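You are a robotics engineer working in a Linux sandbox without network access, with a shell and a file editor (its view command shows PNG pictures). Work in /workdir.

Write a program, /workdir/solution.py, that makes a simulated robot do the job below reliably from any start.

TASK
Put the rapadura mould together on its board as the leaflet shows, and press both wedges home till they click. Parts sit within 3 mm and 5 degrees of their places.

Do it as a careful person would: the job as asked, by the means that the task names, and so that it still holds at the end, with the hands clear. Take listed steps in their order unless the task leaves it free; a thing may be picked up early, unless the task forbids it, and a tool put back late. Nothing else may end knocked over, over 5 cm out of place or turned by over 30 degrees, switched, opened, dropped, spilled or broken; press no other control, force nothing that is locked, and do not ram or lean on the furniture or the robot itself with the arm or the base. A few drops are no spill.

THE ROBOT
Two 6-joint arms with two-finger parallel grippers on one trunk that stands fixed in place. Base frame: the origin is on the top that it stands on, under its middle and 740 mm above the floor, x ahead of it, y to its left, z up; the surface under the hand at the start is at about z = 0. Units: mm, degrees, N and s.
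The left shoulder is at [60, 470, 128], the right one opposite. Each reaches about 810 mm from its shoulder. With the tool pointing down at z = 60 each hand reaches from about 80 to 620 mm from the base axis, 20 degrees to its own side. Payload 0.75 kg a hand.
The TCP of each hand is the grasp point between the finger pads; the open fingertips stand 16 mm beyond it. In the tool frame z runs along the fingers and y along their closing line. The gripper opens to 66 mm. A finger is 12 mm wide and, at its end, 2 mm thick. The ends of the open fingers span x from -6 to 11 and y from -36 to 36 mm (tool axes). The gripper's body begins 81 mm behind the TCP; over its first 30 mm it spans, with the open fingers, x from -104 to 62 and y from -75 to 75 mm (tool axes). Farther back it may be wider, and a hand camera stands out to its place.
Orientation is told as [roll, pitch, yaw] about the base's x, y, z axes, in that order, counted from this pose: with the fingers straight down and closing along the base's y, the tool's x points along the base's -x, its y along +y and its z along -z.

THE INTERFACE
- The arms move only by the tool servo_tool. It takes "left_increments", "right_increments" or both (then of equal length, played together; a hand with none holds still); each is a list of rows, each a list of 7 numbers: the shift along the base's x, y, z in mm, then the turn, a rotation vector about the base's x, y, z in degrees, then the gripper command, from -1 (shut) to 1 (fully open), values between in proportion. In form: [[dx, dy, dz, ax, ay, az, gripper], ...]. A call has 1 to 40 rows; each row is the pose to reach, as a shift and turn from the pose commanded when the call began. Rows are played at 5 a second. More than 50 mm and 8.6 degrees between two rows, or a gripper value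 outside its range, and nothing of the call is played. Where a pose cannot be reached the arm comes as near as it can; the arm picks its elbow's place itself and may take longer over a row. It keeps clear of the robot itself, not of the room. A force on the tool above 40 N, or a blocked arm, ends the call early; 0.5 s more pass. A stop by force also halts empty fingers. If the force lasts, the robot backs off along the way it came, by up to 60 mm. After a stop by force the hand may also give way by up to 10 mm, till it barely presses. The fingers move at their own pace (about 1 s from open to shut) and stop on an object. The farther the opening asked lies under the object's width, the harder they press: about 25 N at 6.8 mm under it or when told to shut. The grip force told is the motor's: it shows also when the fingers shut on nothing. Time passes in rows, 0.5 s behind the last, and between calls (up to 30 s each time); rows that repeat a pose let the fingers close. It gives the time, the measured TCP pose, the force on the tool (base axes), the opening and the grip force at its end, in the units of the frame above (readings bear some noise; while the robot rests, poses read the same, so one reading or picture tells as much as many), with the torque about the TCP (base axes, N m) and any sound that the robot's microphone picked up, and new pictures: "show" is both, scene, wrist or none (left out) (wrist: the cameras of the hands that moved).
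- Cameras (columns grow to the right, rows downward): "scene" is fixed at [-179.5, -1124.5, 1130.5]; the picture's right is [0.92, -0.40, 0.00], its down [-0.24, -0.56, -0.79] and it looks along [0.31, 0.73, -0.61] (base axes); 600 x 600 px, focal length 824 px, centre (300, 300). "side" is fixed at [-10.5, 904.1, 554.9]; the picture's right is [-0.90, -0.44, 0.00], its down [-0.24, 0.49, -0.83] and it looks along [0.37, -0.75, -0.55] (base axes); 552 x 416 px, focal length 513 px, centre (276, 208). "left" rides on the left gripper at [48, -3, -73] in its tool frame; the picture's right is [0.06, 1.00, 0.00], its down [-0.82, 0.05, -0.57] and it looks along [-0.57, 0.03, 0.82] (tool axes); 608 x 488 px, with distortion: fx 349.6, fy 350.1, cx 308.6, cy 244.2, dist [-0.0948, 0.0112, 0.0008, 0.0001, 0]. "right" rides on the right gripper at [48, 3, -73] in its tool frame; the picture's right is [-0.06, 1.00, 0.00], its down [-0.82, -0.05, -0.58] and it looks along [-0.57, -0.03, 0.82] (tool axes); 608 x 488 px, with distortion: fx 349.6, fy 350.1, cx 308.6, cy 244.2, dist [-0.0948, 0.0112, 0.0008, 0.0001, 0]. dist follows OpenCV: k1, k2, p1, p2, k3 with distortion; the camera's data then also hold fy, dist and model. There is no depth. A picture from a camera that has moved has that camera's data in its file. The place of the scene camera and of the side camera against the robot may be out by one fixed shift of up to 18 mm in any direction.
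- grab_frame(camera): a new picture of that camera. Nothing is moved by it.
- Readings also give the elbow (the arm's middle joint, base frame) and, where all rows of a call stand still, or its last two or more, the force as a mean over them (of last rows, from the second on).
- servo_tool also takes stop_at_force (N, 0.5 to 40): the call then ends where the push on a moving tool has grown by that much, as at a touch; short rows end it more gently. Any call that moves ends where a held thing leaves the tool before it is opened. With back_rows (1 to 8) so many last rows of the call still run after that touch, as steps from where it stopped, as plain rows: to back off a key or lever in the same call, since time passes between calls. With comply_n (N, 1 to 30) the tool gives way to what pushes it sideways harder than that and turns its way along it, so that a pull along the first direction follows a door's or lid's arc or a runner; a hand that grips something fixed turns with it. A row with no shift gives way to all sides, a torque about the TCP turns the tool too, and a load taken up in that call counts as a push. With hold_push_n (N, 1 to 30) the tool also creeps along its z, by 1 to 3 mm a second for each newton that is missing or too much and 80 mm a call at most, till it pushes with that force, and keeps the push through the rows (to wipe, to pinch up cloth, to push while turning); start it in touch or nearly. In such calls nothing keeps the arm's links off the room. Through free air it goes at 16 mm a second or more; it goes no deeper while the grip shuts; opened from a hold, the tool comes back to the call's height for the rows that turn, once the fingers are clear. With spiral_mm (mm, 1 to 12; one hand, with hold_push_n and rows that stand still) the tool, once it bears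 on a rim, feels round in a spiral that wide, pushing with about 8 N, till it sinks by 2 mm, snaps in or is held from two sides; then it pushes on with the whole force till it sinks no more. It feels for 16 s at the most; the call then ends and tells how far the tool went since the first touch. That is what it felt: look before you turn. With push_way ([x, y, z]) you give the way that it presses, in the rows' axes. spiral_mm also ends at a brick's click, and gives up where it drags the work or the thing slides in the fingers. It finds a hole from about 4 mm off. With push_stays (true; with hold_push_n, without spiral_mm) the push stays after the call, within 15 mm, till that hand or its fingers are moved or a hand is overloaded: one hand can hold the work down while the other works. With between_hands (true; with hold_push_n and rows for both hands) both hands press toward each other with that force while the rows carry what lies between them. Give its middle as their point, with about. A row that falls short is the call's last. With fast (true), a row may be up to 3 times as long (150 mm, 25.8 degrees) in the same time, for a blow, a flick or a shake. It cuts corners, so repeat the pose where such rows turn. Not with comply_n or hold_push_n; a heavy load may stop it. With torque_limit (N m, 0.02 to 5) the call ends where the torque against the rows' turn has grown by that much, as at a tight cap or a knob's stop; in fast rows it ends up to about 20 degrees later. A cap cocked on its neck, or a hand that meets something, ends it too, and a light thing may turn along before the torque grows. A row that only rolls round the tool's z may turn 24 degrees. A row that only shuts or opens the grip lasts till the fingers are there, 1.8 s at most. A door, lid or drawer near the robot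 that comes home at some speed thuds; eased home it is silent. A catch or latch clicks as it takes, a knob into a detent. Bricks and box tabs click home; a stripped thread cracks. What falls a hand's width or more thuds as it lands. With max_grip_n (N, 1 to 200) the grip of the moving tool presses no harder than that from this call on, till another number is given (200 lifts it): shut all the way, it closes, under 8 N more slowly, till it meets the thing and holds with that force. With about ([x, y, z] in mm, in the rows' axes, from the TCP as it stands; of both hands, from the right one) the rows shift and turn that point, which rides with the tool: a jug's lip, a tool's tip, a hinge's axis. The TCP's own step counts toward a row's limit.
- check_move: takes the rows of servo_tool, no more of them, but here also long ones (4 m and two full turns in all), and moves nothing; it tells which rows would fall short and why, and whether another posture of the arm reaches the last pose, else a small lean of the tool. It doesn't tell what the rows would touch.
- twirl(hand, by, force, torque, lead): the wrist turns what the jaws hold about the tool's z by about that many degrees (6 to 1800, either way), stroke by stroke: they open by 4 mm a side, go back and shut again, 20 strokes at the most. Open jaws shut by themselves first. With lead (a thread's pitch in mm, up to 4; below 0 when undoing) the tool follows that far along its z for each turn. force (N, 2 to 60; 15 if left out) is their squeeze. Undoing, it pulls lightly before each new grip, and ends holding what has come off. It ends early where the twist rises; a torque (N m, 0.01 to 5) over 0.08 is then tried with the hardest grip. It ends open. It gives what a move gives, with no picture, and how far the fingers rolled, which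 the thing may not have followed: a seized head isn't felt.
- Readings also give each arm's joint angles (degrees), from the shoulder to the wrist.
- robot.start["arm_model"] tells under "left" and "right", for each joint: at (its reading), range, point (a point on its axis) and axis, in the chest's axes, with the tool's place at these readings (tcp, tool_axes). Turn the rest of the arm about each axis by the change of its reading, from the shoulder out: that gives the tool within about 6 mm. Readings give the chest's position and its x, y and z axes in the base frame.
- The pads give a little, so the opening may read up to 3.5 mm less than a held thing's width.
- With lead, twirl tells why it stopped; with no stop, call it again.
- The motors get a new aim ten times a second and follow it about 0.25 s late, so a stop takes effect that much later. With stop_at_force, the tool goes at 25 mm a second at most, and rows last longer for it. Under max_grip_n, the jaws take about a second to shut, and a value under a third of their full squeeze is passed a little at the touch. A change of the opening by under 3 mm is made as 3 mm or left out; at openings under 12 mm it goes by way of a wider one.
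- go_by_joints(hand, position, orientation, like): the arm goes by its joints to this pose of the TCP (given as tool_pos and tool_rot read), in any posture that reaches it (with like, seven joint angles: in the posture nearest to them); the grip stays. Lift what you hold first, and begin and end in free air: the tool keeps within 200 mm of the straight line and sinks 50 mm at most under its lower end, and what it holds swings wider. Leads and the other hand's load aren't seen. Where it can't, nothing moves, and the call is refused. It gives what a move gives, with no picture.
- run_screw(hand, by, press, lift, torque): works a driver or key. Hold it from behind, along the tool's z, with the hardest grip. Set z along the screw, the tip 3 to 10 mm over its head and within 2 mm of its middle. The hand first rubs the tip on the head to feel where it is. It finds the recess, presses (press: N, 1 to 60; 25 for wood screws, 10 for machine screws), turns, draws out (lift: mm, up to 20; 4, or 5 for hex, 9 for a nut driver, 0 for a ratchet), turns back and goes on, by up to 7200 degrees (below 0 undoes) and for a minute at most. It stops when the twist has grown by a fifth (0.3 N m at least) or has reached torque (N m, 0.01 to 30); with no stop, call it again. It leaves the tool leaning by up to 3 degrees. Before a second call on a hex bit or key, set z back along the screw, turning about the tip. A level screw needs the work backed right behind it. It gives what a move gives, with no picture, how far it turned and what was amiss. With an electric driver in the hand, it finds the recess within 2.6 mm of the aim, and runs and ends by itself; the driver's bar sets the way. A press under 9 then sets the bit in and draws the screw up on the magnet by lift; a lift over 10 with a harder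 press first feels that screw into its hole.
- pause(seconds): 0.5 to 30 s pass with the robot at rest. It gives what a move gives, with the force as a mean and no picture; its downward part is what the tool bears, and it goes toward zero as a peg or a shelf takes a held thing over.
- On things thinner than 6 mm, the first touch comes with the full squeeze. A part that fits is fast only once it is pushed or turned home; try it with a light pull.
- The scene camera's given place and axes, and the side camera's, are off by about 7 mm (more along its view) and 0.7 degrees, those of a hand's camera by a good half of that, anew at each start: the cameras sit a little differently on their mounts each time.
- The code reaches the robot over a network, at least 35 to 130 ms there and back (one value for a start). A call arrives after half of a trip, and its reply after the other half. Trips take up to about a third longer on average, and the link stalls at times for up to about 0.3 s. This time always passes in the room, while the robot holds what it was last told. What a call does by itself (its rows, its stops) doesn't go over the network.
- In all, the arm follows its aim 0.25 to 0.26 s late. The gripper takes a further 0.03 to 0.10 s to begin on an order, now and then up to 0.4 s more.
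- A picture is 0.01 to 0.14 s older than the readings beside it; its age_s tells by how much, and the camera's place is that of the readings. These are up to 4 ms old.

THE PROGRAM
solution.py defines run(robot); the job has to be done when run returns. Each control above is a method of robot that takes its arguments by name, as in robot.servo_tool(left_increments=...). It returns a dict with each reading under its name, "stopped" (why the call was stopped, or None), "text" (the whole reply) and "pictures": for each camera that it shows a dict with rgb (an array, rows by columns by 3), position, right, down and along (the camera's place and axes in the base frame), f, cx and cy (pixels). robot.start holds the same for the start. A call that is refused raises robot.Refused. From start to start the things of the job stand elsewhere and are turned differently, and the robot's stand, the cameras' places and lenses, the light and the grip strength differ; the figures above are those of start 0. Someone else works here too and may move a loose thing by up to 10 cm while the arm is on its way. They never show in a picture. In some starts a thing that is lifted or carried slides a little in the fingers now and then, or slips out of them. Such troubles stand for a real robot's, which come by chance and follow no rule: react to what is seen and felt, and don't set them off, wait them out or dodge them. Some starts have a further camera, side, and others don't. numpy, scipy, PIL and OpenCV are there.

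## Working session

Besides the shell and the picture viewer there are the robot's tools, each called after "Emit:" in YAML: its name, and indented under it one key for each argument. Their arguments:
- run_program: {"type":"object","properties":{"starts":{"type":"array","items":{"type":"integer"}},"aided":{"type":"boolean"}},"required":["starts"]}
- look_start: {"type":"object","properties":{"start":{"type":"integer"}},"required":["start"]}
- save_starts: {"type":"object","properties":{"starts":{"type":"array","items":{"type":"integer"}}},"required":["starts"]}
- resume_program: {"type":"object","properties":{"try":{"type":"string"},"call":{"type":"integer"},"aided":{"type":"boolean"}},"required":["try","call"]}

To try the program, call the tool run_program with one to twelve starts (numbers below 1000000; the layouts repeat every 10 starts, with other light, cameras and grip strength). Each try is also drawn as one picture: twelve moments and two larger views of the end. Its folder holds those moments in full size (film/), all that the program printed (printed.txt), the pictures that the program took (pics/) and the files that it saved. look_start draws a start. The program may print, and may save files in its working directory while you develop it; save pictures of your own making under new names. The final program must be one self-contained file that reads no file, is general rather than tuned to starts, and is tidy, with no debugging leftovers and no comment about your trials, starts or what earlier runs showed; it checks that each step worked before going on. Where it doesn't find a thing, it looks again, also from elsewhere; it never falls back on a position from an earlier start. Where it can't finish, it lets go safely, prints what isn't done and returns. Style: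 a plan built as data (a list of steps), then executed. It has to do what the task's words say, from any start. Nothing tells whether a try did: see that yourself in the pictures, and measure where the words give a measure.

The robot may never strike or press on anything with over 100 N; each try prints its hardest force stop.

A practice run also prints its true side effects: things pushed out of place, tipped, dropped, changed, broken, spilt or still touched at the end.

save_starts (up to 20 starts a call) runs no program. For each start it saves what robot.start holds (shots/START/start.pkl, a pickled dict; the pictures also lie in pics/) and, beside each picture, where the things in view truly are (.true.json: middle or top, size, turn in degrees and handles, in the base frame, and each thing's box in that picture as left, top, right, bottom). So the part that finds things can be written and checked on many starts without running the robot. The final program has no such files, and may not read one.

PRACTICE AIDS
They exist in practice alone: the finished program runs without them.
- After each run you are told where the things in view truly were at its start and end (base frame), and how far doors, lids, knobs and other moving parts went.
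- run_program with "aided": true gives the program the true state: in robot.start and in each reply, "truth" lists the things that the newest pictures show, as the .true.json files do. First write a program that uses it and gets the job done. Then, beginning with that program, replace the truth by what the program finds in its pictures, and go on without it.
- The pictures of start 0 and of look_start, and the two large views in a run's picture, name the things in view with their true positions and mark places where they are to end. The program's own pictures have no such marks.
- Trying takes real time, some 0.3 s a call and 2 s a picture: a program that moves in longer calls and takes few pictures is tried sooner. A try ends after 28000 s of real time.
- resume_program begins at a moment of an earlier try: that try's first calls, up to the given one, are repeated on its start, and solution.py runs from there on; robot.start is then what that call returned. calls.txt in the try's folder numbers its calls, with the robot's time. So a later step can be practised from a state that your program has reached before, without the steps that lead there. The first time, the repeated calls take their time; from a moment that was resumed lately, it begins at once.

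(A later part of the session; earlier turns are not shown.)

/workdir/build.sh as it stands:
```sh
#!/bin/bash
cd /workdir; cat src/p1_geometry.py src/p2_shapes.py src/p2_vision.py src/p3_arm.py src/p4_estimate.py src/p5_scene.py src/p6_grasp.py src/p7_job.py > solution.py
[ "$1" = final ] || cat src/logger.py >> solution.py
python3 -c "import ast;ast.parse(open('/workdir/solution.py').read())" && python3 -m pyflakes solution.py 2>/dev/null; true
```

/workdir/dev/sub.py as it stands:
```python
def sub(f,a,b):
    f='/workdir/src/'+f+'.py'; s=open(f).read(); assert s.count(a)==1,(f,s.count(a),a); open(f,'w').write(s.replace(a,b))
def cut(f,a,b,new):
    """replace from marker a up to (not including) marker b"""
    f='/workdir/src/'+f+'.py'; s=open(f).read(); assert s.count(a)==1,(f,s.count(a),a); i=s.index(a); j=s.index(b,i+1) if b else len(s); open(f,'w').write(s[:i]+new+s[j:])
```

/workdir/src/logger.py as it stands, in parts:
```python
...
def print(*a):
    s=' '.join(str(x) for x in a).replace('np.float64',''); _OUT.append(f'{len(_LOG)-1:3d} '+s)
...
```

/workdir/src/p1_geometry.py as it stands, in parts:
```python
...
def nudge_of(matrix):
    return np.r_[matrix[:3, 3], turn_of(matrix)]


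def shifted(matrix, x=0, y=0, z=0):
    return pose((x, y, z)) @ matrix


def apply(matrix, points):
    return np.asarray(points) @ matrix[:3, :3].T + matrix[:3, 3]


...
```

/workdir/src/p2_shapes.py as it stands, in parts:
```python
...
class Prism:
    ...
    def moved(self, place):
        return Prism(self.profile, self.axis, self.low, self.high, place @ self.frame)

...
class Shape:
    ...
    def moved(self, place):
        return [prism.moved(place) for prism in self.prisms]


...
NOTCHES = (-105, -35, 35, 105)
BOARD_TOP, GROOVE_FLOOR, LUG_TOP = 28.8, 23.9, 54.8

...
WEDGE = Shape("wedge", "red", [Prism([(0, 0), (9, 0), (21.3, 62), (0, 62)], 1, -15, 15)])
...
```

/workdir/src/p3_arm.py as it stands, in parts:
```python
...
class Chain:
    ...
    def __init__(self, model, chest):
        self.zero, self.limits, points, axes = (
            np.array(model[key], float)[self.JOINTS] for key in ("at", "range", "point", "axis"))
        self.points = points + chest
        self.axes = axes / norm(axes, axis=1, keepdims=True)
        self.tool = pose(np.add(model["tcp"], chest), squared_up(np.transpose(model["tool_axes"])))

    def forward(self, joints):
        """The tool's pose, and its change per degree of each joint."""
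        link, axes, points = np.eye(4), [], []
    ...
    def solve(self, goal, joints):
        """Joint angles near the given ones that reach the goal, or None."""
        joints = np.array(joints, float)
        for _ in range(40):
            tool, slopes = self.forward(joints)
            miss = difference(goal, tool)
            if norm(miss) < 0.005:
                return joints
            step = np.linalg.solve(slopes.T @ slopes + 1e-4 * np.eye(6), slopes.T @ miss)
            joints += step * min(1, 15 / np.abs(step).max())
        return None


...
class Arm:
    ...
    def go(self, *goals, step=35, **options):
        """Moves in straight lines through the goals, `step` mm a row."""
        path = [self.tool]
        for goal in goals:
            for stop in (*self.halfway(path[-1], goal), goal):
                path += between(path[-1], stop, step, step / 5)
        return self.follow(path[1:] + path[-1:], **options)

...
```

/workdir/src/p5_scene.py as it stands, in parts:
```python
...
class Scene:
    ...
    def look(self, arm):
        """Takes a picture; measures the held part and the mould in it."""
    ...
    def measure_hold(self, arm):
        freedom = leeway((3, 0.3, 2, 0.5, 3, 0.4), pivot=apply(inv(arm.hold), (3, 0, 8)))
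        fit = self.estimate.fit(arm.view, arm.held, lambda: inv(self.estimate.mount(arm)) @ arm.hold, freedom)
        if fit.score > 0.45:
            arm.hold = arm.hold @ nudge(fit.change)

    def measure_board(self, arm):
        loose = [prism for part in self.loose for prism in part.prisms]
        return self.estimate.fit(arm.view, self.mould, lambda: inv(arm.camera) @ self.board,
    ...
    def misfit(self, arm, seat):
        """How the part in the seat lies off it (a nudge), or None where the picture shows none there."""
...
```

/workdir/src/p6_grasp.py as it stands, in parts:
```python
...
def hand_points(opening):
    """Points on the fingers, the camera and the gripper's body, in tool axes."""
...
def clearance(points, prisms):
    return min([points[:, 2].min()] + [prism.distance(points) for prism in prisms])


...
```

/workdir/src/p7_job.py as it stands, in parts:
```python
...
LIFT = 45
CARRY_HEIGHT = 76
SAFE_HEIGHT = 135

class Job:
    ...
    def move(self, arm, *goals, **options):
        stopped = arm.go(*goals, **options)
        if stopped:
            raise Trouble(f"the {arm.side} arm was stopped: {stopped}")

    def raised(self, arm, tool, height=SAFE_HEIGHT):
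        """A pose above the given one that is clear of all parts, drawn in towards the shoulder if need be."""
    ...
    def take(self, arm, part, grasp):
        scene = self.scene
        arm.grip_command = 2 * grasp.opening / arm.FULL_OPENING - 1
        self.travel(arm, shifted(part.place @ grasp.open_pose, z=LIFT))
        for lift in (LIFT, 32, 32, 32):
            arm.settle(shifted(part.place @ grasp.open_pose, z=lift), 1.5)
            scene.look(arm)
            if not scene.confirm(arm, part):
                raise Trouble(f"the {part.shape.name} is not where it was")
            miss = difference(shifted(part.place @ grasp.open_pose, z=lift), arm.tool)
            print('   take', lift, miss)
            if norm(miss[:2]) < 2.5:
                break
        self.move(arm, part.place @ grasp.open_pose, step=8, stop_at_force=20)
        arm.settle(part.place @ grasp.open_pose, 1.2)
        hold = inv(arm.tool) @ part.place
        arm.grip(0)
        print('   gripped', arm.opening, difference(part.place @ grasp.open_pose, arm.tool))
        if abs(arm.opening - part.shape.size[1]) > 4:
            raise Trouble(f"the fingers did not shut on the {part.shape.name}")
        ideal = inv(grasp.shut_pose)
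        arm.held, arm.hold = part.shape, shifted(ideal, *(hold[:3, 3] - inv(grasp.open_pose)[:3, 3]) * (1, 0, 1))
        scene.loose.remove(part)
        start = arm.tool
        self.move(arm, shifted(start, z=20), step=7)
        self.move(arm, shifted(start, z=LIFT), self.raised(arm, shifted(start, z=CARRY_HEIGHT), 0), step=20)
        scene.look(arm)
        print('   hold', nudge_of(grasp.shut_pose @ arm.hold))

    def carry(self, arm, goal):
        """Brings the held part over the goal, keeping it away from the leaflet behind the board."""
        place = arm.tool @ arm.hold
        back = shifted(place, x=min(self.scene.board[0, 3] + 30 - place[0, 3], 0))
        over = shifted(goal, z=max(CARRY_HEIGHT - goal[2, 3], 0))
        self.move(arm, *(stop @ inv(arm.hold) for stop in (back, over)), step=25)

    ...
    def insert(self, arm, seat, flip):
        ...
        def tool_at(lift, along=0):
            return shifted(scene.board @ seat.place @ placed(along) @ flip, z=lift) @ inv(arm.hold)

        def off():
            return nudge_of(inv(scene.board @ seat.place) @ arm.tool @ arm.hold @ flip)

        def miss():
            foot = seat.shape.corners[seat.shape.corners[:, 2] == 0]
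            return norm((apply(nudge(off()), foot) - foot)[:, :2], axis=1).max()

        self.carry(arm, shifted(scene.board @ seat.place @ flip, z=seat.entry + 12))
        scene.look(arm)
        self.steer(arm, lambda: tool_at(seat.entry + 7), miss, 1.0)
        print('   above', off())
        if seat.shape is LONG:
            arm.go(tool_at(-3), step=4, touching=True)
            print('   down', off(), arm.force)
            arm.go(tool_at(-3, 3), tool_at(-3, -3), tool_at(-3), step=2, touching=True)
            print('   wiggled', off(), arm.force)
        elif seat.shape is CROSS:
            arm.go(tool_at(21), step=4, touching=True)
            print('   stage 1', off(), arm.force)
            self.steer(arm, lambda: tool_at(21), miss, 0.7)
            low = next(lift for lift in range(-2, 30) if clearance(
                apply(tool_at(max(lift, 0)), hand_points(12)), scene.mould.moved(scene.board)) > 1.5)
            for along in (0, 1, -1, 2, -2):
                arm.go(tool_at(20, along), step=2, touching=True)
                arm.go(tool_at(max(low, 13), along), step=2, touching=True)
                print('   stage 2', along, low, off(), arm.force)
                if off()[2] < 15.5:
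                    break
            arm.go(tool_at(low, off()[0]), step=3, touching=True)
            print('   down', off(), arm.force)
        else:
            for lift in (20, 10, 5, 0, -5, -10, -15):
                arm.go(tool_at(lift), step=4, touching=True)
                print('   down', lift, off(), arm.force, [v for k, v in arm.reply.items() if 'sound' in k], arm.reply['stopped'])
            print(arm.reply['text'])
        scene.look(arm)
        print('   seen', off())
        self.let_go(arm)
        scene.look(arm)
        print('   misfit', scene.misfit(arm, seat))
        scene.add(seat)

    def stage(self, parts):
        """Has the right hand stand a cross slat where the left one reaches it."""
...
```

```bash
cd /workdir; python3 - <<'E'
import sys; sys.path.insert(0,'dev')
from sub import *
sub('p2_shapes',"BOARD_TOP, GROOVE_FLOOR, LUG_TOP = 28.8, 23.9, 54.8","BOARD_TOP, GROOVE_FLOOR, LUG_TOP = 30, 25, 56")
f='p3_arm'
sub(f,'''        joints = np.array(joints, float)
        for _ in range(40):''','''        if norm(apply(goal, self.wrist) - self.points[1]) > self.span:
            return None
        joints = np.array(joints, float)
        for _ in range(40):''')
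sub(f,'''model["tool_axes"])))
''','''model["tool_axes"])))
        shoulder, elbow, wrist = self.points[[1, 2, 4]]
        self.wrist, self.span = apply(inv(self.tool), wrist), norm(elbow - shoulder) + norm(wrist - elbow)
''')
f='p7_job'
sub(f,"CARRY_HEIGHT = 76\nSAFE_HEIGHT = 135","CARRY_HEIGHT = 100\nSAFE_HEIGHT = 145")
sub(f,"self.move(arm, shifted(start, z=LIFT), self.raised(arm, shifted(start, z=CARRY_HEIGHT), 0), step=20)",
"self.move(arm, shifted(start, z=LIFT), self.raised(arm, shifted(start, z=CARRY_HEIGHT - part.place[2, 3]), 0), step=20)")
sub(f,"self.carry(arm, shifted(scene.board @ seat.place @ flip, z=seat.entry + 12))\n        scene.look(arm)\n","self.carry(arm, shifted(scene.board @ seat.place @ flip, z=seat.entry + 30))\n        scene.look(arm)\n        print('   hold', nudge_of(inv(hold) @ arm.hold))\n")
sub(f,"        def off():\n","        hold = arm.hold\n\n        def off():\n")
cut(f,"            arm.go(tool_at(21), step=4","        else:\n            for lift in (20",'''            low = next(lift for lift in range(-2, 30) if clearance(
                apply(tool_at(max(lift, 0)), hand_points(12)), scene.mould.moved(scene.board)) > 1.5)
            for along in (0, 1, -1, 2, -2):
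                arm.go(tool_at(22, along), step=4, touching=True)
                for _ in range(3):
                    if abs(off()[0] - along) > 0.5:
                        arm.go(tool_at(22, along), touching=True)
                print('   stage 1', off(), arm.force)
                arm.go(tool_at(max(low, 11), along), step=2, touching=True)
                scene.look(arm)
                print('   stage 2', along, low, off(), arm.force)
                if off()[2] + 66 * abs(np.radians(off()[4])) < 16:
                    break
            arm.go(tool_at(low, off()[0]), step=3, touching=True)
            print('   down', off(), arm.force)
''')
sub(f,'''        print('   misfit', scene.misfit(arm, seat))
''','''        print('   misfit', scene.misfit(arm, seat))
        if seat.shape is WEDGE:
            print(scene.misfit(arm, seat))
''')
sub(f,"[v for k, v in arm.reply.items() if 'sound' in k]","[l for l in arm.reply['text'].split('\\n') if not l.startswith(('left', 'right', 'chest', 't:'))]")
sub(f,"            print(arm.reply['text'])\n","")
E
./build.sh
```

```text
(no output)
```

Emit:
run_program:
  starts: [5,2,7]
  aided: true

```text
start 5: the program ran to its end; ended at 329 s after 224 calls; force stops 0; side effects: none; picture: runs/014_start5/film.png
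truly, at the start (base frame, mm): long slat middle [322.0, 376.0, 21.0], turned -14.0 degrees; long slat middle [395.0, 465.0, 21.0], turned -1.0 degrees; long slat middle [393.0, 523.0, 21.0], turned -2.0 degrees; cross slat middle [113.0, -142.0, 18.0], turned -90.0 degrees; cross slat middle [191.0, -143.0, 18.0], turned -83.0 degrees; cross slat middle [242.0, -133.0, 18.0], turned -88.0 degrees; cross slat middle [294.0, -141.0, 18.0], turned -80.0 degrees; wedge middle [463.0, -91.0, 37.0], turned -92.0 degrees; wedge middle [461.0, -145.0, 37.0], turned -92.0 degrees; wedge holder middle [462.0, -113.0, 11.0], turned -92.0 degrees; leaflet middle [657.0, 151.0, 133.0], turned -92.0 degrees
truly, at the end (base frame, mm): long slat middle [386.0, 149.0, 46.0], turned -90.0 degrees; long slat middle [253.0, 150.0, 46.0], turned -90.0 degrees; long slat middle [320.0, 149.0, 46.0], turned -90.0 degrees; cross slat middle [113.0, -142.0, 18.0], turned -90.0 degrees; cross slat middle [319.0, 45.0, 48.0], turned 0.0 degrees; cross slat middle [319.0, 184.0, 48.0], turned -180.0 degrees; cross slat middle [320.0, 114.0, 48.0], turned 180.0 degrees; wedge middle [463.0, -91.0, 37.0], turned -92.0 degrees; wedge middle [461.0, -145.0, 37.0], turned -92.0 degrees; wedge holder middle [462.0, -113.0, 11.0], turned -92.0 degrees; rapadura block middle [658.0, -385.0, 51.0], turned -82.0 degrees; rapadura block middle [660.0, -350.0, 17.0], turned -86.0 degrees; rapadura block middle [655.0, -420.0, 17.0], turned -93.0 degrees
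):
  File "solution.py", line 1126, in run
    try: _run(r)
         ~~~~^^^
  File "solution.py", line 1096, in run
    step(job, *arguments)
    ~~~~^^^^^^^^^^^^^^^^^
  File "solution.py", line 1064, in fill
    parts = self.survey(seat.shape)
  File "solution.py", line 896, in survey
    raise Trouble(f"no loose {shape.name} is to be seen")
<run_path>.Trouble: no loose cross slat is to be seen

start 2: the program ran to its end; ended at 393 s after 279 calls; force stops 0; side effects: none; picture: runs/014_start2/film.png
truly, at the start (base frame, mm): long slat middle [341.0, 362.0, 21.0], turned 3.0 degrees; long slat middle [455.0, 434.0, 21.0], turned -13.0 degrees; long slat middle [402.0, 539.0, 21.0], turned -9.0 degrees; cross slat middle [165.0, -191.0, 18.0], turned -91.0 degrees; cross slat middle [253.0, -165.0, 18.0], turned -103.0 degrees; cross slat middle [316.0, -138.0, 18.0], turned -87.0 degrees; cross slat middle [429.0, -132.0, 18.0], turned -81.0 degrees; wedge middle [507.0, -131.0, 37.0], turned -94.0 degrees; wedge middle [503.0, -185.0, 37.0], turned -94.0 degrees; wedge holder middle [505.0, -153.0, 11.0], turned -94.0 degrees; leaflet middle [620.0, 141.0, 133.0], turned -93.0 degrees
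truly, at the end (base frame, mm): long slat middle [255.0, 149.0, 46.0], turned 90.0 degrees; long slat middle [387.0, 150.0, 46.0], turned -90.0 degrees; long slat middle [320.0, 150.0, 46.0], turned -90.0 degrees; cross slat middle [320.0, 45.0, 48.0], turned 0.0 degrees; cross slat middle [308.0, 114.0, 66.0], turned -180.0 degrees; cross slat middle [321.0, 184.0, 48.0], turned 0.0 degrees; cross slat middle [429.0, -132.0, 18.0], turned -81.0 degrees; wedge middle [507.0, -131.0, 37.0], turned -94.0 degrees; wedge middle [503.0, -185.0, 37.0], turned -94.0 degrees; wedge holder middle [505.0, -153.0, 11.0], turned -94.0 degrees; rapadura block middle [658.0, -385.0, 51.0], turned -82.0 degrees; rapadura block middle [660.0, -350.0, 17.0], turned -86.0 degrees; leaflet middle [620.0, 141.0, 133.0], turned -93.0 degrees; rapadura block middle [655.0, -420.0, 17.0], turned -93.0 degrees
):
  File "solution.py", line 1126, in run
    try: _run(r)
         ~~~~^^^
  File "solution.py", line 1096, in run
    step(job, *arguments)
    ~~~~^^^^^^^^^^^^^^^^^
  File "solution.py", line 1064, in fill
    parts = self.survey(seat.shape)
  File "solution.py", line 896, in survey
    raise Trouble(f"no loose {shape.name} is to be seen")
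<run_path>.Trouble: no loose cross slat is to be seen

start 7: the program ran to its end; ended at 503 s after 353 calls; force stops 0; side effects: none; picture: runs/014_start7/film.png
truly, at the start (base frame, mm): long slat middle [331.0, 375.0, 21.0], turned 0.0 degrees; long slat middle [310.0, 434.0, 21.0], turned -3.0 degrees; long slat middle [357.0, 512.0, 21.0], turned 11.0 degrees; cross slat middle [170.0, -33.0, 18.0], turned -81.0 degrees; cross slat middle [258.0, -138.0, 18.0], turned -81.0 degrees; cross slat middle [333.0, -135.0, 18.0], turned -91.0 degrees; cross slat middle [400.0, -141.0, 18.0], turned -78.0 degrees; wedge middle [488.0, -53.0, 37.0], turned -109.0 degrees; wedge middle [471.0, -104.0, 37.0], turned -109.0 degrees; rapadura block middle [658.0, -385.0, 51.0], turned -82.0 degrees; rapadura block middle [655.0, -420.0, 17.0], turned -93.0 degrees; rapadura block middle [660.0, -350.0, 17.0], turned -86.0 degrees; leaflet middle [618.0, 242.0, 133.0], turned -94.0 degrees; wedge holder middle [481.0, -73.0, 11.0], turned -109.0 degrees
truly, at the end (base frame, mm): long slat middle [320.0, 151.0, 46.0], turned -90.0 degrees; long slat middle [386.0, 150.0, 46.0], turned -90.0 degrees; long slat middle [254.0, 150.0, 46.0], turned -90.0 degrees; cross slat middle [319.0, 255.0, 48.0], turned 0.0 degrees; cross slat middle [320.0, 185.0, 48.0], turned -180.0 degrees; cross slat middle [321.0, 115.0, 48.0], turned -180.0 degrees; cross slat middle [321.0, 46.0, 48.0], turned 0.0 degrees; wedge middle [489.0, -51.0, 37.0], turned -109.0 degrees; wedge middle [287.0, 27.0, 61.0], turned -90.0 degrees; wedge holder middle [481.0, -72.0, 11.0], turned -109.0 degrees; rapadura block middle [658.0, -385.0, 51.0], turned -82.0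 degrees; rapadura block middle [660.0, -350.0, 17.0], turned -86.0 degrees; rapadura block middle [655.0, -420.0, 17.0], turned -93.0 degrees; leaflet middle [618.0, 242.0, 133.0], turned -94.0 degrees
 last):
  File "solution.py", line 1126, in run
    try: _run(r)
         ~~~~^^^
  File "solution.py", line 1096, in run
    step(job, *arguments)
    ~~~~^^^^^^^^^^^^^^^^^
  File "solution.py", line 1064, in fill
    parts = self.survey(seat.shape)
  File "solution.py", line 896, in survey
    raise Trouble(f"no loose {shape.name} is to be seen")
<run_path>.Trouble: no loose wedge is to be seen
```

```bash
cd /workdir; for d in runs/014*; do echo $d; grep -v "take\|gripped\|found" $d/out.txt | cut -c1-170; done
```

```text
runs/014_start2
  0 find the board
 12 find the wedges
 14 seat a long slat
 23   chose [456.7 434.9  20.5] [ -3.   0.  37.   0.  -0. 180.] 0.7
 32    hold [-0.9  0.   0.4  0.1  0.4  0.1]
 34    hold [ 0.  -0.  -2.8 -0.1 -0.1 -0. ]
 38    steer 0.93
 38    above [-0.3 -0.7 11.3  0.   0.1  0.1]
 39    down [ 0.9 -0.3 -0.3  0.1 -0.1 -0. ] [ 0.8 -0.6 11.5]
 40    wiggled [ 1.4 -0.1 -0.1  0.2 -0.3  0.1] [-6.8  7.1  0.5]
 41    seen [ 0.9 -0.   0.1  0.1 -0.1  0. ]
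 45    misfit [ 0.4 -0.   0.6 -0.   0.2  0.1]
 45 seat a long slat
 53   chose [403.9 540.1  20.5] [ -3.   0.  37.   0.  -0. 180.] 0.6
 63    hold [-1.3 -0.1 -0.3 -0.2  0.2 -0.2]
 65    hold [-0.  -0.1 -0.  -0.2  0.1  0.1]
 70    steer 1.58
 74    steer 0.32
 74    above [ 0.1  0.2 12.7  0.  -0.1  0. ]
 75    down [-0.8 -0.4 -0.2 -0.  -0.   0. ] [ 1.7 -1.3 14.7]
 76    wiggled [-0.1  0.3 -0.1  0.3 -0.3 -0.1] [-5.   7.3  2.3]
 77    seen [ 0.   0.2  0.1  0.1 -0.3 -0. ]
 81    misfit [-0.1 -0.   0.6 -0.1 -0.  -0.1]
 81 seat a long slat
 89   chose [340.6 362.9  20.5] [ -3.   0.  37.   0.  -0. 180.] 0.6
100    hold [ 1.6  0.   0.3  0.2 -0.3 -0. ]
102    hold [ 0.  -0.  -2.8 -0.2  0.1  0.1]
104    steer 0.93
104    above [-0.1 -0.9 11.5  0.1 -0.2 -0. ]
105    down [ 0.4 -0.7 -0.1 -0.1 -0.  -0.1] [ 0.4  0.  11.5]
106    wiggled [ 1.   0.4 -0.   0.  -0.2  0.1] [-4.   8.1  3.6]
107    seen [ 0.8  0.4  0.1 -0.  -0.2  0. ]
111    misfit [ 0.3  0.1  0.9 -0.1  0.1 -0. ]
111 seat a cross slat
118   chose [ 315.3 -136.7   18. ] [ 32.4   0.   32.5  23.5  -0.  178.5] 5.7
131    hold [-0.3 -0.2  0.3 -0.   0.6  0.4]
133    hold [ 0.1 -0.   0.6  0.  -0.5 -0.1]
137    steer 0.76
137    above [ 0.7  0.2 42.8 -0.  -0.2 -0.1]
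138    stage 1 [ 0.3 -0.  22.2  0.  -0.1 -0.3] [ 0.5 -1.   2.4]
140    stage 2 0 -2 [-0.   0.  10.8  0.1  0.  -0.5] [ 0.4 -1.6  3.4]
141    down [ 0.1 -0.3 -0.3 -0.   0.1 -0.3] [-2.9  0.9 13.9]
142    seen [ 0.2 -0.6  0.1 -0.1 -0.5 -0.4]
146    misfit [-0.  -0.   0.6  0.3 -0.5 -0.3]
146 seat a cross slat
153   chose [ 253.  -164.1   18. ] [50.2  0.  30.9  0.  15.   0. ] 6.8
167    hold [-0.5  0.1  2.4 -0.2 -0.8  0.2]
169    hold [-0.7 -0.2  2.4  0.1  1.8  0. ]
174    steer 3.85
177    steer 2.79
179    steer 1.53
184    steer 1.06
188    steer 0.63
188    above [-0.5  0.3 43.8  0.   0.2  0. ]
189    stage 1 [-0.3  0.8 21.7  0.3  0.2 -0.1] [ 0.8 -1.8  2.6]
191    stage 2 0 4 [ 1.7  0.3 18.5 -0.1 -0.1 -0.2] [ 3.3  0.6 19.7]
193    stage 1 [ 1.  -0.2 22.6 -0.2  0.1  0.1] [ 7.7 -7.5  0.1]
195    stage 2 1 4 [ 1.4  0.2 18.5 -0.2  0.2 -0.1] [ 4.5 -2.  20.1]
196    stage 1 [-1.2 -0.5 20.6  0.  -0.1 -0. ] [ 7.8 -7.5 -1.7]
198    stage 2 -1 4 [-0.4 -0.8 18.4 -0.3  0.1 -0.1] [ 0.9  0.6 16.5]
201    stage 1 [ 2.4 -0.3 21.9 -0.1  0.   0. ] [-0.3  0.7 -4.5]
203    stage 2 2 4 [ 1.2  0.  18.4 -0.2  0.3  0. ] [ 2.8 -0.4 18.1]
205    stage 1 [-2.1 -0.2 22.1  0.1 -0.1 -0.1] [-5.7  6.2 -0.6]
207    stage 2 -2 4 [-1.  -0.3 18.2 -0.3 -0.  -0.1] [ 1.7 -0.2 17.2]
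208    down [-0.3 -1.  17.2 -0.9 -0.3 -0.1] [ 0.8  0.9 23.3]
209    seen [-0.7 -1.  18.2 -0.8  0.3 -0.1]
213    misfit [ 0.  -0.1 19.1  0.4 -0.  -0.2]
213 seat a cross slat
220   stage [ 164.2 -189.9   18. ] [ 200. -130.    0.] [36.  0. 32.  0.  0.  0.]
231    hold [ 0.   0.2 -1.6 -0.1 -1.6 -0.1]
236    set down [ 0.5 -1.   0.1 -0.2 -0.  -0.1]
239   chose [ 200.8 -129.3   18. ] [ 31.3  -1.1  32.3  12.5 -10.9 178.7] 11.6
249    hold [ 0.2  0.1 -2.4  0.  -3.7 -0.2]
251    hold [ 1.3 -0.1 -1.1  0.  -0.7  0.1]
256    steer 2.1
260    steer 0.66
260    above [-0.4 -0.4 42.8 -0.1 -0.1  0.1]
262    stage 1 [ 0.3 -0.3 21.5 -0.   0.1  0.1] [ 1.3 -2.5 -3.6]
264    stage 2 0 -2 [-0.   0.3  9.8  0.3 -0.2  0.1] [ 0.6 -0.6  3. ]
265    down [ 0.  -0.6  0.4  0.4 -0.1  0.2] [ 0.5 -2.3 14.3]
266    seen [-0.1 -0.5  0.6  0.3 -0.4  0.2]
270    misfit [-0.   0.1  1.3 -0.2 -0.   0.2]
270 seat a cross slat
279 Traceback (most recent call last):
  File "solution.py", line 1126, in run
    try: _run(r)
         ~~~~^^^
  File "solution.py", line 1096, in run
    step(job, *arguments)
    ~~~~^^^^^^^^^^^^^^^^^
  File "solution.py", line 1064, in fill
    parts = self.survey(seat.shape)
  File "solution.py", line 896, in survey
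    raise Trouble(f"no loose {shape.name} is to be seen")
<run_path>.Trouble: no loose cross slat is to be seen

runs/014_start5
  0 find the board
 13 find the wedges
 15 seat a long slat
 18   chose [324.7 374.5  20.5] [ -3.   0.  37.   0.  -0. 180.] 0.7
 28    hold [-0.2 -0.2 -0.9 -0.4  0.1  0.1]
 30    hold [-0.1 -0.1 -0.1 -0.3  0.1  0.1]
 35    steer 1.98
 40    steer 0.95
 40    above [ 0.9  0.1 13.5 -0.  -0.  -0. ]
 41    down [ 0.7 -0.3 -0.3 -0.  -0.   0.1] [ 2.3 -1.6 15.3]
 42    wiggled [-0.4  0.5  0.2  0.4 -0.4 -0. ] [-6.4  8.5  2. ]
 43    seen [-0.4  0.4 -0.   0.1 -0.2 -0.1]
 47    misfit [-0.3  0.   0.4  0.   0.  -0. ]
 47 seat a long slat
 51   chose [396.  521.3  20.5] [ -3.   0.  37.   0.  -0. 180.] 0.7
 62    hold [ 0.5 -0.1 -0.8 -0.2  0.  -0.1]
 64    hold [-0.  -0.1 -0.1 -0.2  0.1  0.1]
 66    steer 0.89
 66    above [-0.6  0.6 11.9 -0.1  0.2  0. ]
 67    down [ 1.   0.1 -0.4 -0.2  0.1  0.1] [ 0.7 -1.1 12.6]
 68    wiggled [ 0.9  0.5 -0.4  0.1 -0.3 -0. ] [-5.4  6.9  0.3]
 69    seen [ 1.1  0.5 -0.3 -0.  -0.3 -0. ]
 73    misfit [ 0.3  0.   0.2 -0.1  0.1  0.2]
 73 seat a long slat
 75   chose [398.5 463.1  20.5] [ -3.   0.  37.   0.  -0. 180.] 0.6
 84    hold [ 0.   0.   0.1  0.   0.2 -0. ]
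 86    hold [-0.  -0.1 -0.1 -0.2  0.1  0.1]
 89    steer 0.72
 89    above [-0.4 -0.2 11.8 -0.2  0.1  0.2]
 90    down [ 1.1 -0.2 -0.3  0.1  0.  -0.1] [ 0.2  0.  11.2]
 91    wiggled [ 1.4  0.  -0.2  0.4 -0.4 -0.1] [-3.7  8.1  1.4]
 92    seen [ 1.3  0.  -0.1  0.3 -0.2 -0. ]
 96    misfit [ 0.7  0.1  0.4 -0.1  0.1  0. ]
 96 seat a cross slat
101   chose [ 241.9 -134.4   18. ] [37.2  0.  31.5  0.   8.   0. ] 4.5
111    hold [ 1.   0.2 -0.5 -0.1 -0.5 -0.2]
113    hold [-0.3 -0.2  1.4  0.1  1.   0.1]
118    steer 0.71
118    above [ 0.6 -0.3 44.  -0.1  0.1 -0.1]
119    stage 1 [-0.4  0.2 20.3  0.2  0.2  0.1] [ 2.4 -1.1  3. ]
121    stage 2 0 -2 [-1.   0.1 11.7  0.3  2.2  0.2] [ 2.  -2.7  2.8]
122    down [-0.6 -0.9 -0.1 -0.1 -0.1  0.1] [ 6.7 -4.4  1.6]
123    seen [-1.5 -0.6  0.3 -0.   0.4  0.2]
127    misfit [-1.  -0.1  0.6  0.5  0.6  0.2]
127 seat a cross slat
132   chose [ 293.5 -142.    18. ] [38.2  0.  30.9  0.  15.   0. ] 5.7
146    hold [ 0.  -0.  -0.6 -0.1 -0.6  0.3]
148    hold [-0.7 -0.1  1.7  0.1  1.1 -0. ]
153    steer 0.63
153    above [ 0.   0.5 42.7 -0.   0.4 -0.1]
154    stage 1 [ 0.1 -1.5 23.  -0.1  0.  -0.1] [ 2.7 -1.8  3.1]
156    stage 2 0 -2 [ 1.1 -0.  11.6 -0.  -1.8 -0. ] [ 1.7 -1.8  3.2]
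157    down [ 1.1 -1.4 -0.4 -0.2 -0.3 -0.1] [-8.8  8.2  3.3]
158    seen [ 0.6 -1.3  0.1 -0.3  0.3 -0.2]
162    misfit [-0.  -0.2  0.2  0.8  0.1 -0.2]
162 seat a cross slat
167   stage [ 192.  -143.6   18. ] [ 200. -130.    0.] [36.  0. 32.  0.  0.  0.]
178    hold [ 1.1  0.   1.7 -0.  -0.   0. ]
183    set down [ 0.7 -0.9  1.1 -0.4 -0.4 -0.1]
186   chose [ 200.7 -129.1   18. ] [ 31.3  -1.1  32.3  12.5 -10.9 178.7] 11.6
199    hold [-0.8  0.   4.3 -0.1  0.1  0.3]
201    hold [-0.  -0.  -0.1  0.   0.1  0. ]
205    steer 0.51
205    above [-0.4 -0.2 43.1  0.1  0.1 -0. ]
207    stage 1 [-0.3 -0.4 21.7  0.   0.  -0.1] [ 2.  -4.1 -3. ]
209    stage 2 0 -2 [-0.4 -0.3 12.  -0.4 -0.1 -0.2] [ 1.7 -0.9  2.8]
210    down [ 0.2  0.3  0.3 -0.4 -0.1  0.2] [-0.8 -0.3  8.8]
211    seen [-0.5  0.  -0.  -0.4  0.6 -0.2]
215    misfit [ 0.2  0.   1.1 -0.2 -0.1 -0.3]
215 seat a cross slat
224 Traceback (most recent call last):
  File "solution.py", line 1126, in run
    try: _run(r)
         ~~~~^^^
  File "solution.py", line 1096, in run
    step(job, *arguments)
    ~~~~^^^^^^^^^^^^^^^^^
  File "solution.py", line 1064, in fill
    parts = self.survey(seat.shape)
  File "solution.py", line 896, in survey
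    raise Trouble(f"no loose {shape.name} is to be seen")
<run_path>.Trouble: no loose cross slat is to be seen

runs/014_start7
  0 find the board
 12 find the wedges
 16 seat a long slat
 25   chose [303.3 438.3  20.5] [ -3.   0.  37.   0.  -0. 180.] 0.7
 34    hold [-0.3 -0.1  0.6 -0.3 -0.   0.1]
 36    hold [-0.2  0.  -0.2 -0.1  0.2  0. ]
 41    steer 1.93
 45    steer 0.44
 45    above [-0.1 -0.4 12.5  0.1 -0.1  0. ]
 46    down [-0.5 -0.   2.3  0.4 -0.2  0.1] [ 0.2  0.8 16.4]
 47    wiggled [ 0.2  0.4  0.1  0.1 -0.4 -0.1] [-4.8  5.9 -0.4]
 48    seen [-0.   0.3  0.2 -0.1 -0.1 -0.1]
 52    misfit [ 0.1 -0.   0.3 -0.2  0.2 -0. ]
 52 seat a long slat
 60   chose [325.2 379.4  20.5] [ 3.  0. 37.  0.  0.  0.] 0.7
 69    hold [ 1.3 -0.   0.5 -0.  -0.   0. ]
 71    hold [ 0.2  0.1 -0.3  0.1 -0.2  0.1]
 76    steer 2.32
 78    steer 1.01
 83    steer 1.13
 86    steer 0.76
 86    above [ 0.7  0.1 12.5  0.1 -0.  -0.1]
 87    down [ 0.6  0.5 -0.5  0.2 -0.2 -0. ] [-0.2 -1.3 14.1]
 88    wiggled [ 1.2  0.5 -0.4  0.  -0.4 -0. ] [-5.1  7.1  2.5]
 89    seen [ 1.4  0.6 -0.2 -0.  -0.3  0. ]
 93    misfit [ 0.9  0.2  0.6 -0.1  0.2  0.1]
 93 seat a long slat
 97   chose [349.8 516.7  20.5] [ 3.  0. 37.  0.  0.  0.] 0.6
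107    hold [ 0.7 -0.1 -0.1 -0.3 -0.2 -0.1]
109    hold [ 0.2  0.2 -0.3  0.2 -0.2  0.1]
114    steer 1.85
116    steer 0.73
116    above [ 0.5 -0.5 11.4 -0.3 -0.  -0. ]
117    down [ 1.2  0.4  1.9 -0.2 -0.1  0.1] [-2.2  2.1 20.9]
118    wiggled [ 1.9  0.6  1.8  0.2 -0.5 -0.1] [-5.7 10.3 12.8]
119    seen [ 2.3  0.4  2.2  0.1 -1.4 -0. ]
123    misfit [ 1.8  0.2  3.   0.1 -1.1 -0.1]
123 seat a cross slat
128   chose [ 256.8 -134.2   18. ] [37.2  0.  31.5  0.   8.   0. ] 4.5
142    hold [ 0.5  0.1 -1.1 -0.1 -0.4  0.1]
144    hold [-0.6 -0.1  2.   0.1  1.4  0. ]
147    steer 0.44
147    above [ 0.  -0.2 42.9  0.1  0.  -0.2]
148    stage 1 [ 0.4  1.7 19.7  0.  -0.  -0.3] [-0.2 -0.9  2.1]
150    stage 2 0 -2 [-1.5  0.6 13.1  0.1  4.6 -0.5] [0.7 1.2 4.9]
151    stage 1 [ 0.8 -0.3 19.7 -0.   0.2  0.2] [ 5.3 -5.2 -0.9]
153    stage 2 1 -2 [-0.5 -0.4  8.1 -0.1  0.3  0.4] [-0.7 -0.9  1.8]
154    down [ 0.1 -0.9  0.2 -0.3  0.   0.3] [-1.5  1.9 17.8]
155    seen [ 0.4 -0.8 -0.1 -0.3 -0.3  0.4]
159    misfit [ 0.  -0.1  0.8  0.4 -0.1  0.4]
159 seat a cross slat
164   chose [ 331.2 -130.3   18. ] [38.2  0.  30.9  0.  15.   0. ] 5.7
185    hold [-0.9 -0.   1.1 -0.2 -0.9  0.4]
187    hold [-0.3 -0.1  2.1  0.1  1.9  0. ]
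192    steer 1.6
195    steer 0.3
195    above [-0.2  0.1 42.2  0.   0.4  0. ]
196    stage 1 [ 0.3  0.3 21.9 -0.1  0.2  0.2] [ 1.5 -1.3  1.8]
198    stage 2 0 -2 [ 0.1 -0.1 11.  -0.2 -0.5  0.2] [ 1.3 -0.8  2.8]
199    down [ 0.  -0.2  1.4 -0.3  0.2  0.2] [0.1 1.3 8.8]
200    seen [-0.6  0.1  1.1 -0.2  0.7  0.1]
204    misfit [-0.9  0.1  2.  -0.1  0.2  0.2]
204 seat a cross slat
209   chose [ 397.9 -135.7   18. ] [ 45.6  -0.   32.5  34.3  -0.  176.7] 8.8
225    hold [-0.1  0.2 -1.1  0.1  0.1 -0. ]
227    hold [ 0.2 -0.2 -0.2 -0.1 -0.2  0. ]
232    steer 0.65
232    above [-0.3 -0.4 44.4 -0.3 -0.5  0.1]
233    stage 1 [ 0.   1.3 21.1 -0.   0.  -0.3] [-0.6 -1.7  1.7]
235    stage 2 0 3 [ 1.4 -0.4 16.2 -0.3  4.  -1.2] [-0.6  0.7 15.2]
236    stage 1 [ 0.6  0.4 20.2 -0.   0.  -0.3] [ 2.1 -8.2  1.2]
238    stage 2 1 3 [ 0.7  0.6 12.1 -0.1  0.4  0.1] [-1.  -2.5  2. ]
239    down [ 0.6  1.1  3.7 -0.4 -0.3 -0.1] [ 0.2 -3.6  3.6]
240    seen [ 0.8  0.9  3.6 -0.4 -0.2  0. ]
244    misfit [-0.1  0.1  0.4 -0.4 -0.4 -0.1]
244 seat a cross slat
249   chose [167.4 -29.7  18. ] [ 30.   -1.1  31.9   0.  -11.  179.7] 11.0
263    hold [-1.9 -0.3  1.8  0.1 -0.   0.1]
265    hold [-0.4 -0.  -0.5  0.   0.2  0. ]
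269    steer 0.74
269    above [-0.5  0.1 42.2  0.3  0.1  0.2]
270    stage 1 [-0.2 -1.6 21.3  0.3  0.2 -0. ] [0.2 0.1 2.1]
272    stage 2 0 14 [-0.3 -1.9 18.   0.1  0.1  0. ] [ 0.2  1.7 17.6]
276    stage 1 [-0.7 -1.6 21.9  0.   0.1  0. ] [-0.6 -0.5 -1.1]
278    stage 2 1 14 [-1.1 -1.7 18.1 -0.1  0.1  0.1] [-2.5  2.7 14. ]
280    stage 1 [-1.4 -2.2 22.8 -0.  -0.3 -0.1] [ 5.2 -3.8 -1. ]
282    stage 2 -1 14 [-1.6 -3.3 18.2 -0.2 -0.1 -0.2] [-1.4  0.6 19.9]
286    stage 1 [ 0.7 -1.5 22.5 -0.1  0.1 -0.1] [-2.4  0.7 -2.6]
288    stage 2 2 14 [ 0.5 -2.6 18.9 -0.3 -0.1 -0.2] [-5.   1.4 16.4]
289    stage 1 [-2.4 -1.5 23.  -0.  -0.1  0.1] [ 5.9 -4.6 -1.8]
291    stage 2 -2 14 [-2.3 -1.9 18.  -0.   0.1  0.3] [-0.5  0.6 15.8]
292    down [-2.2 -1.9 18.   0.1 -0.   0.3] [-0.7 -0.3 12.3]
293    seen [-2.3 -1.8 17.9  0.1  0.2  0.4]
297    misfit [-0.3  0.8  0.7  2.1  0.3  0. ]
297 seat a wedge
306   chose [467.5 -97.9  37. ] [  7.   0.  57.   0.  -0. 180.] 1.2
319    hold [-1.2  0.4 -0.7  0.2  0.  -0. ]
321    hold [ 0.1  0.2  0.6  0.1  0.4 -0. ]
326    steer 2.39
331    steer 1.63
333    steer 0.68
333    above [ 0.6  0.1 43.   0.1 -0.1  0.1]
334    down 20 [ 0.3 -0.3 18.3 -0.1  0.2  0. ] [ 5.2 14.8  2.2] [] None
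335    down 10 [ 0.6  0.2  7.6 -0.1  0.1 -0.1] [0.9 3.  2.7] [] None
336    down 5 [ 0.3 -0.4  1.1 -0.3 -0.4  0.2] [-2.8 -5.6  0.6] [] None
337    down 0 [-0.1 -0.1  0.4  0.1  0.1 -0.2] [ 5.3 13.7  1.3] [] None
338    down -5 [-0.6 -0.2  0.2 -0.   0.2  0.1] [-0.1  0.7 12. ] [] None
339    down -10 [-0.8 -0.   0.1  0.2  0.7  0.1] [ 1.7  3.3 19. ] [] None
340    down -15 [-0.4 -0.2 -1.   0.3  0.9  0.1] [-1.3  0.4 21.8] ['heard: snap'] None
341    seen [-2.1  0.  -1.2  0.3  1.4  0.2]
345    misfit [ 0.3 -0.  -0.5  0.2  0.2 -0. ]
345 [ 0.3 -0.  -0.5  0.2  0.2 -0. ]
345 seat a wedge
353 Traceback (most recent call last):
  File "solution.py", line 1126, in run
    try: _run(r)
         ~~~~^^^
  File "solution.py", line 1096, in run
    step(job, *arguments)
    ~~~~^^^^^^^^^^^^^^^^^
  File "solution.py", line 1064, in fill
    parts = self.survey(seat.shape)
  File "solution.py", line 896, in survey
    raise Trouble(f"no loose {shape.name} is to be seen")
<run_path>.Trouble: no loose wedge is to be seen
```

```bash
cd /workdir; grep "take\|found\|gripped" runs/014_start2/out.txt | sed -n 12,22p; python3 dev/show.py 014_start2 150,160,167,169,174,177,188,213,279 1
```

```text
123    take 45 [ 0.3 -0.2  1.4  0.   0.  -0.1]
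128    gripped 11.1 [ 0.7  0.1  0.5 -0.1  0.   0.3]
153   found cross slat [((429.0), (-131.0), 99), ((253.0), (-164.0), 77), ((164.0), (-190.0), 89)]
158    take 45 [-0.6  1.  -1.9  0.3  0.2  0.3]
164    gripped 11.1 [ 1.1 -1.2  3.4 -0.3 -0.2  0.2]
220   found cross slat [((429.0), (-131.0), 99), ((164.0), (-190.0), 89)]
225    take 45 [-0.1  1.4  1.5  0.3 -0.2  0. ]
228    gripped 11.1 [ 0.2  0.8 -0.2  0.1  0.  -0.3]
243    take 45 [-0.5  0.1  0.7 -0.2  0.1  0.3]
246    gripped 11.1 [ 0.3 -0.1 -1.3 -0.  -0.1  0.2]
279   found cross slat []
```

View /workdir/v/m.png

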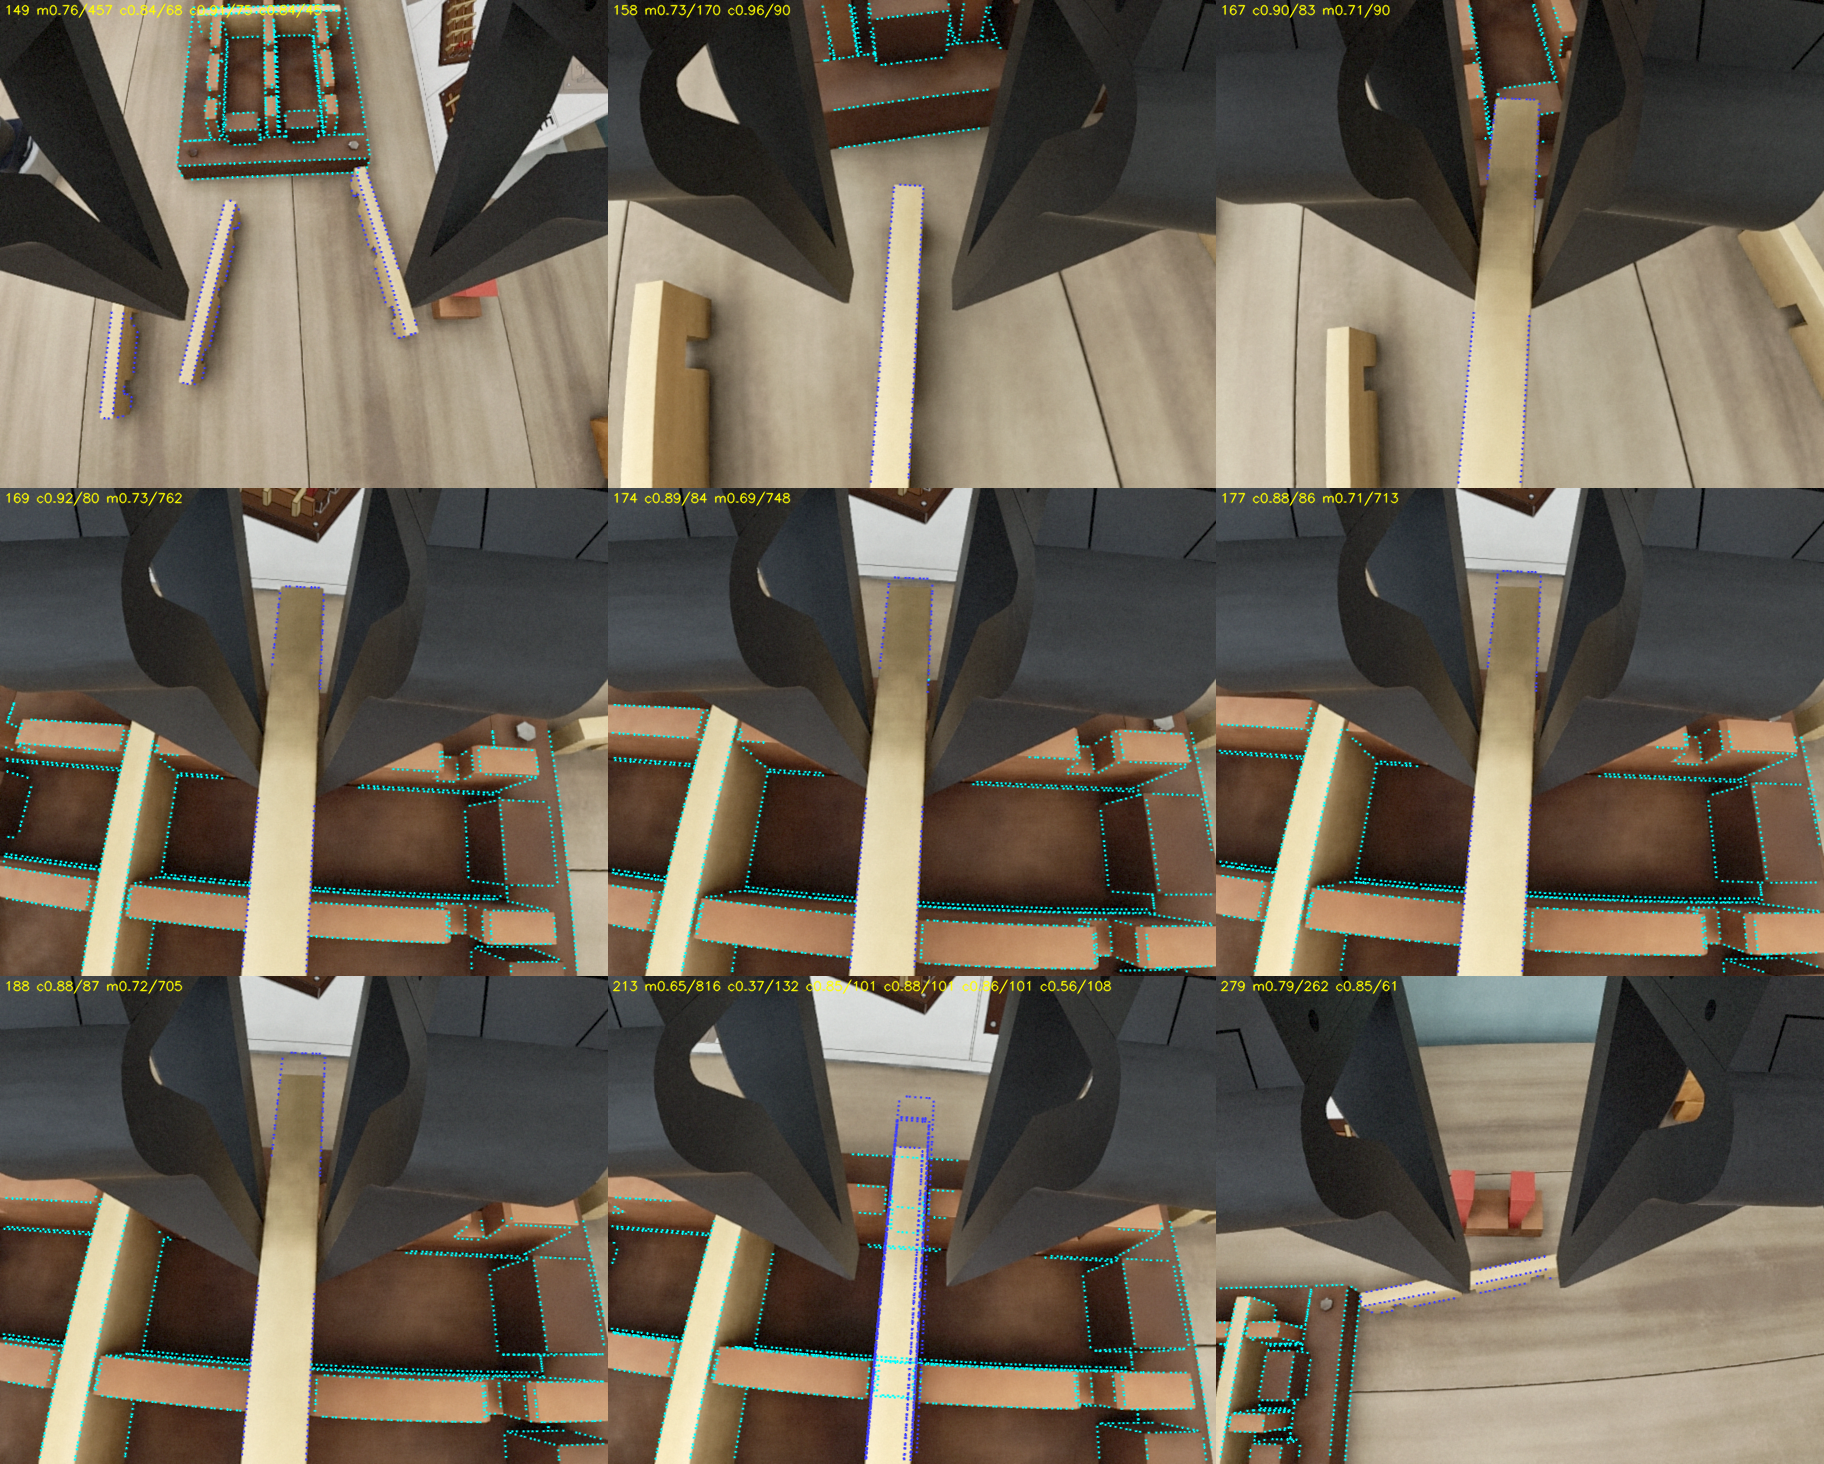

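```bash
cd /workdir; python3 dev/show.py 014_start7 13-25,346-353 .62; cp v/m.png v/a.png; python3 dev/show.py 014_start5 216-224 .62; cp v/m.png v/b.png; python3 dev/show.py 014_start7 272,282,293,297,341 .62; python3 - <<'E'
from PIL import Image
I=[Image.open(f'/workdir/v/{n}.png') for n in 'abm']
o=Image.new('RGB',(max(i.width for i in I),sum(i.height for i in I))); y=0
for i in I: o.paste(i,(0,y)); y+=i.height
o.save('/workdir/v/m.png')
E
```

```text
(no output)
```

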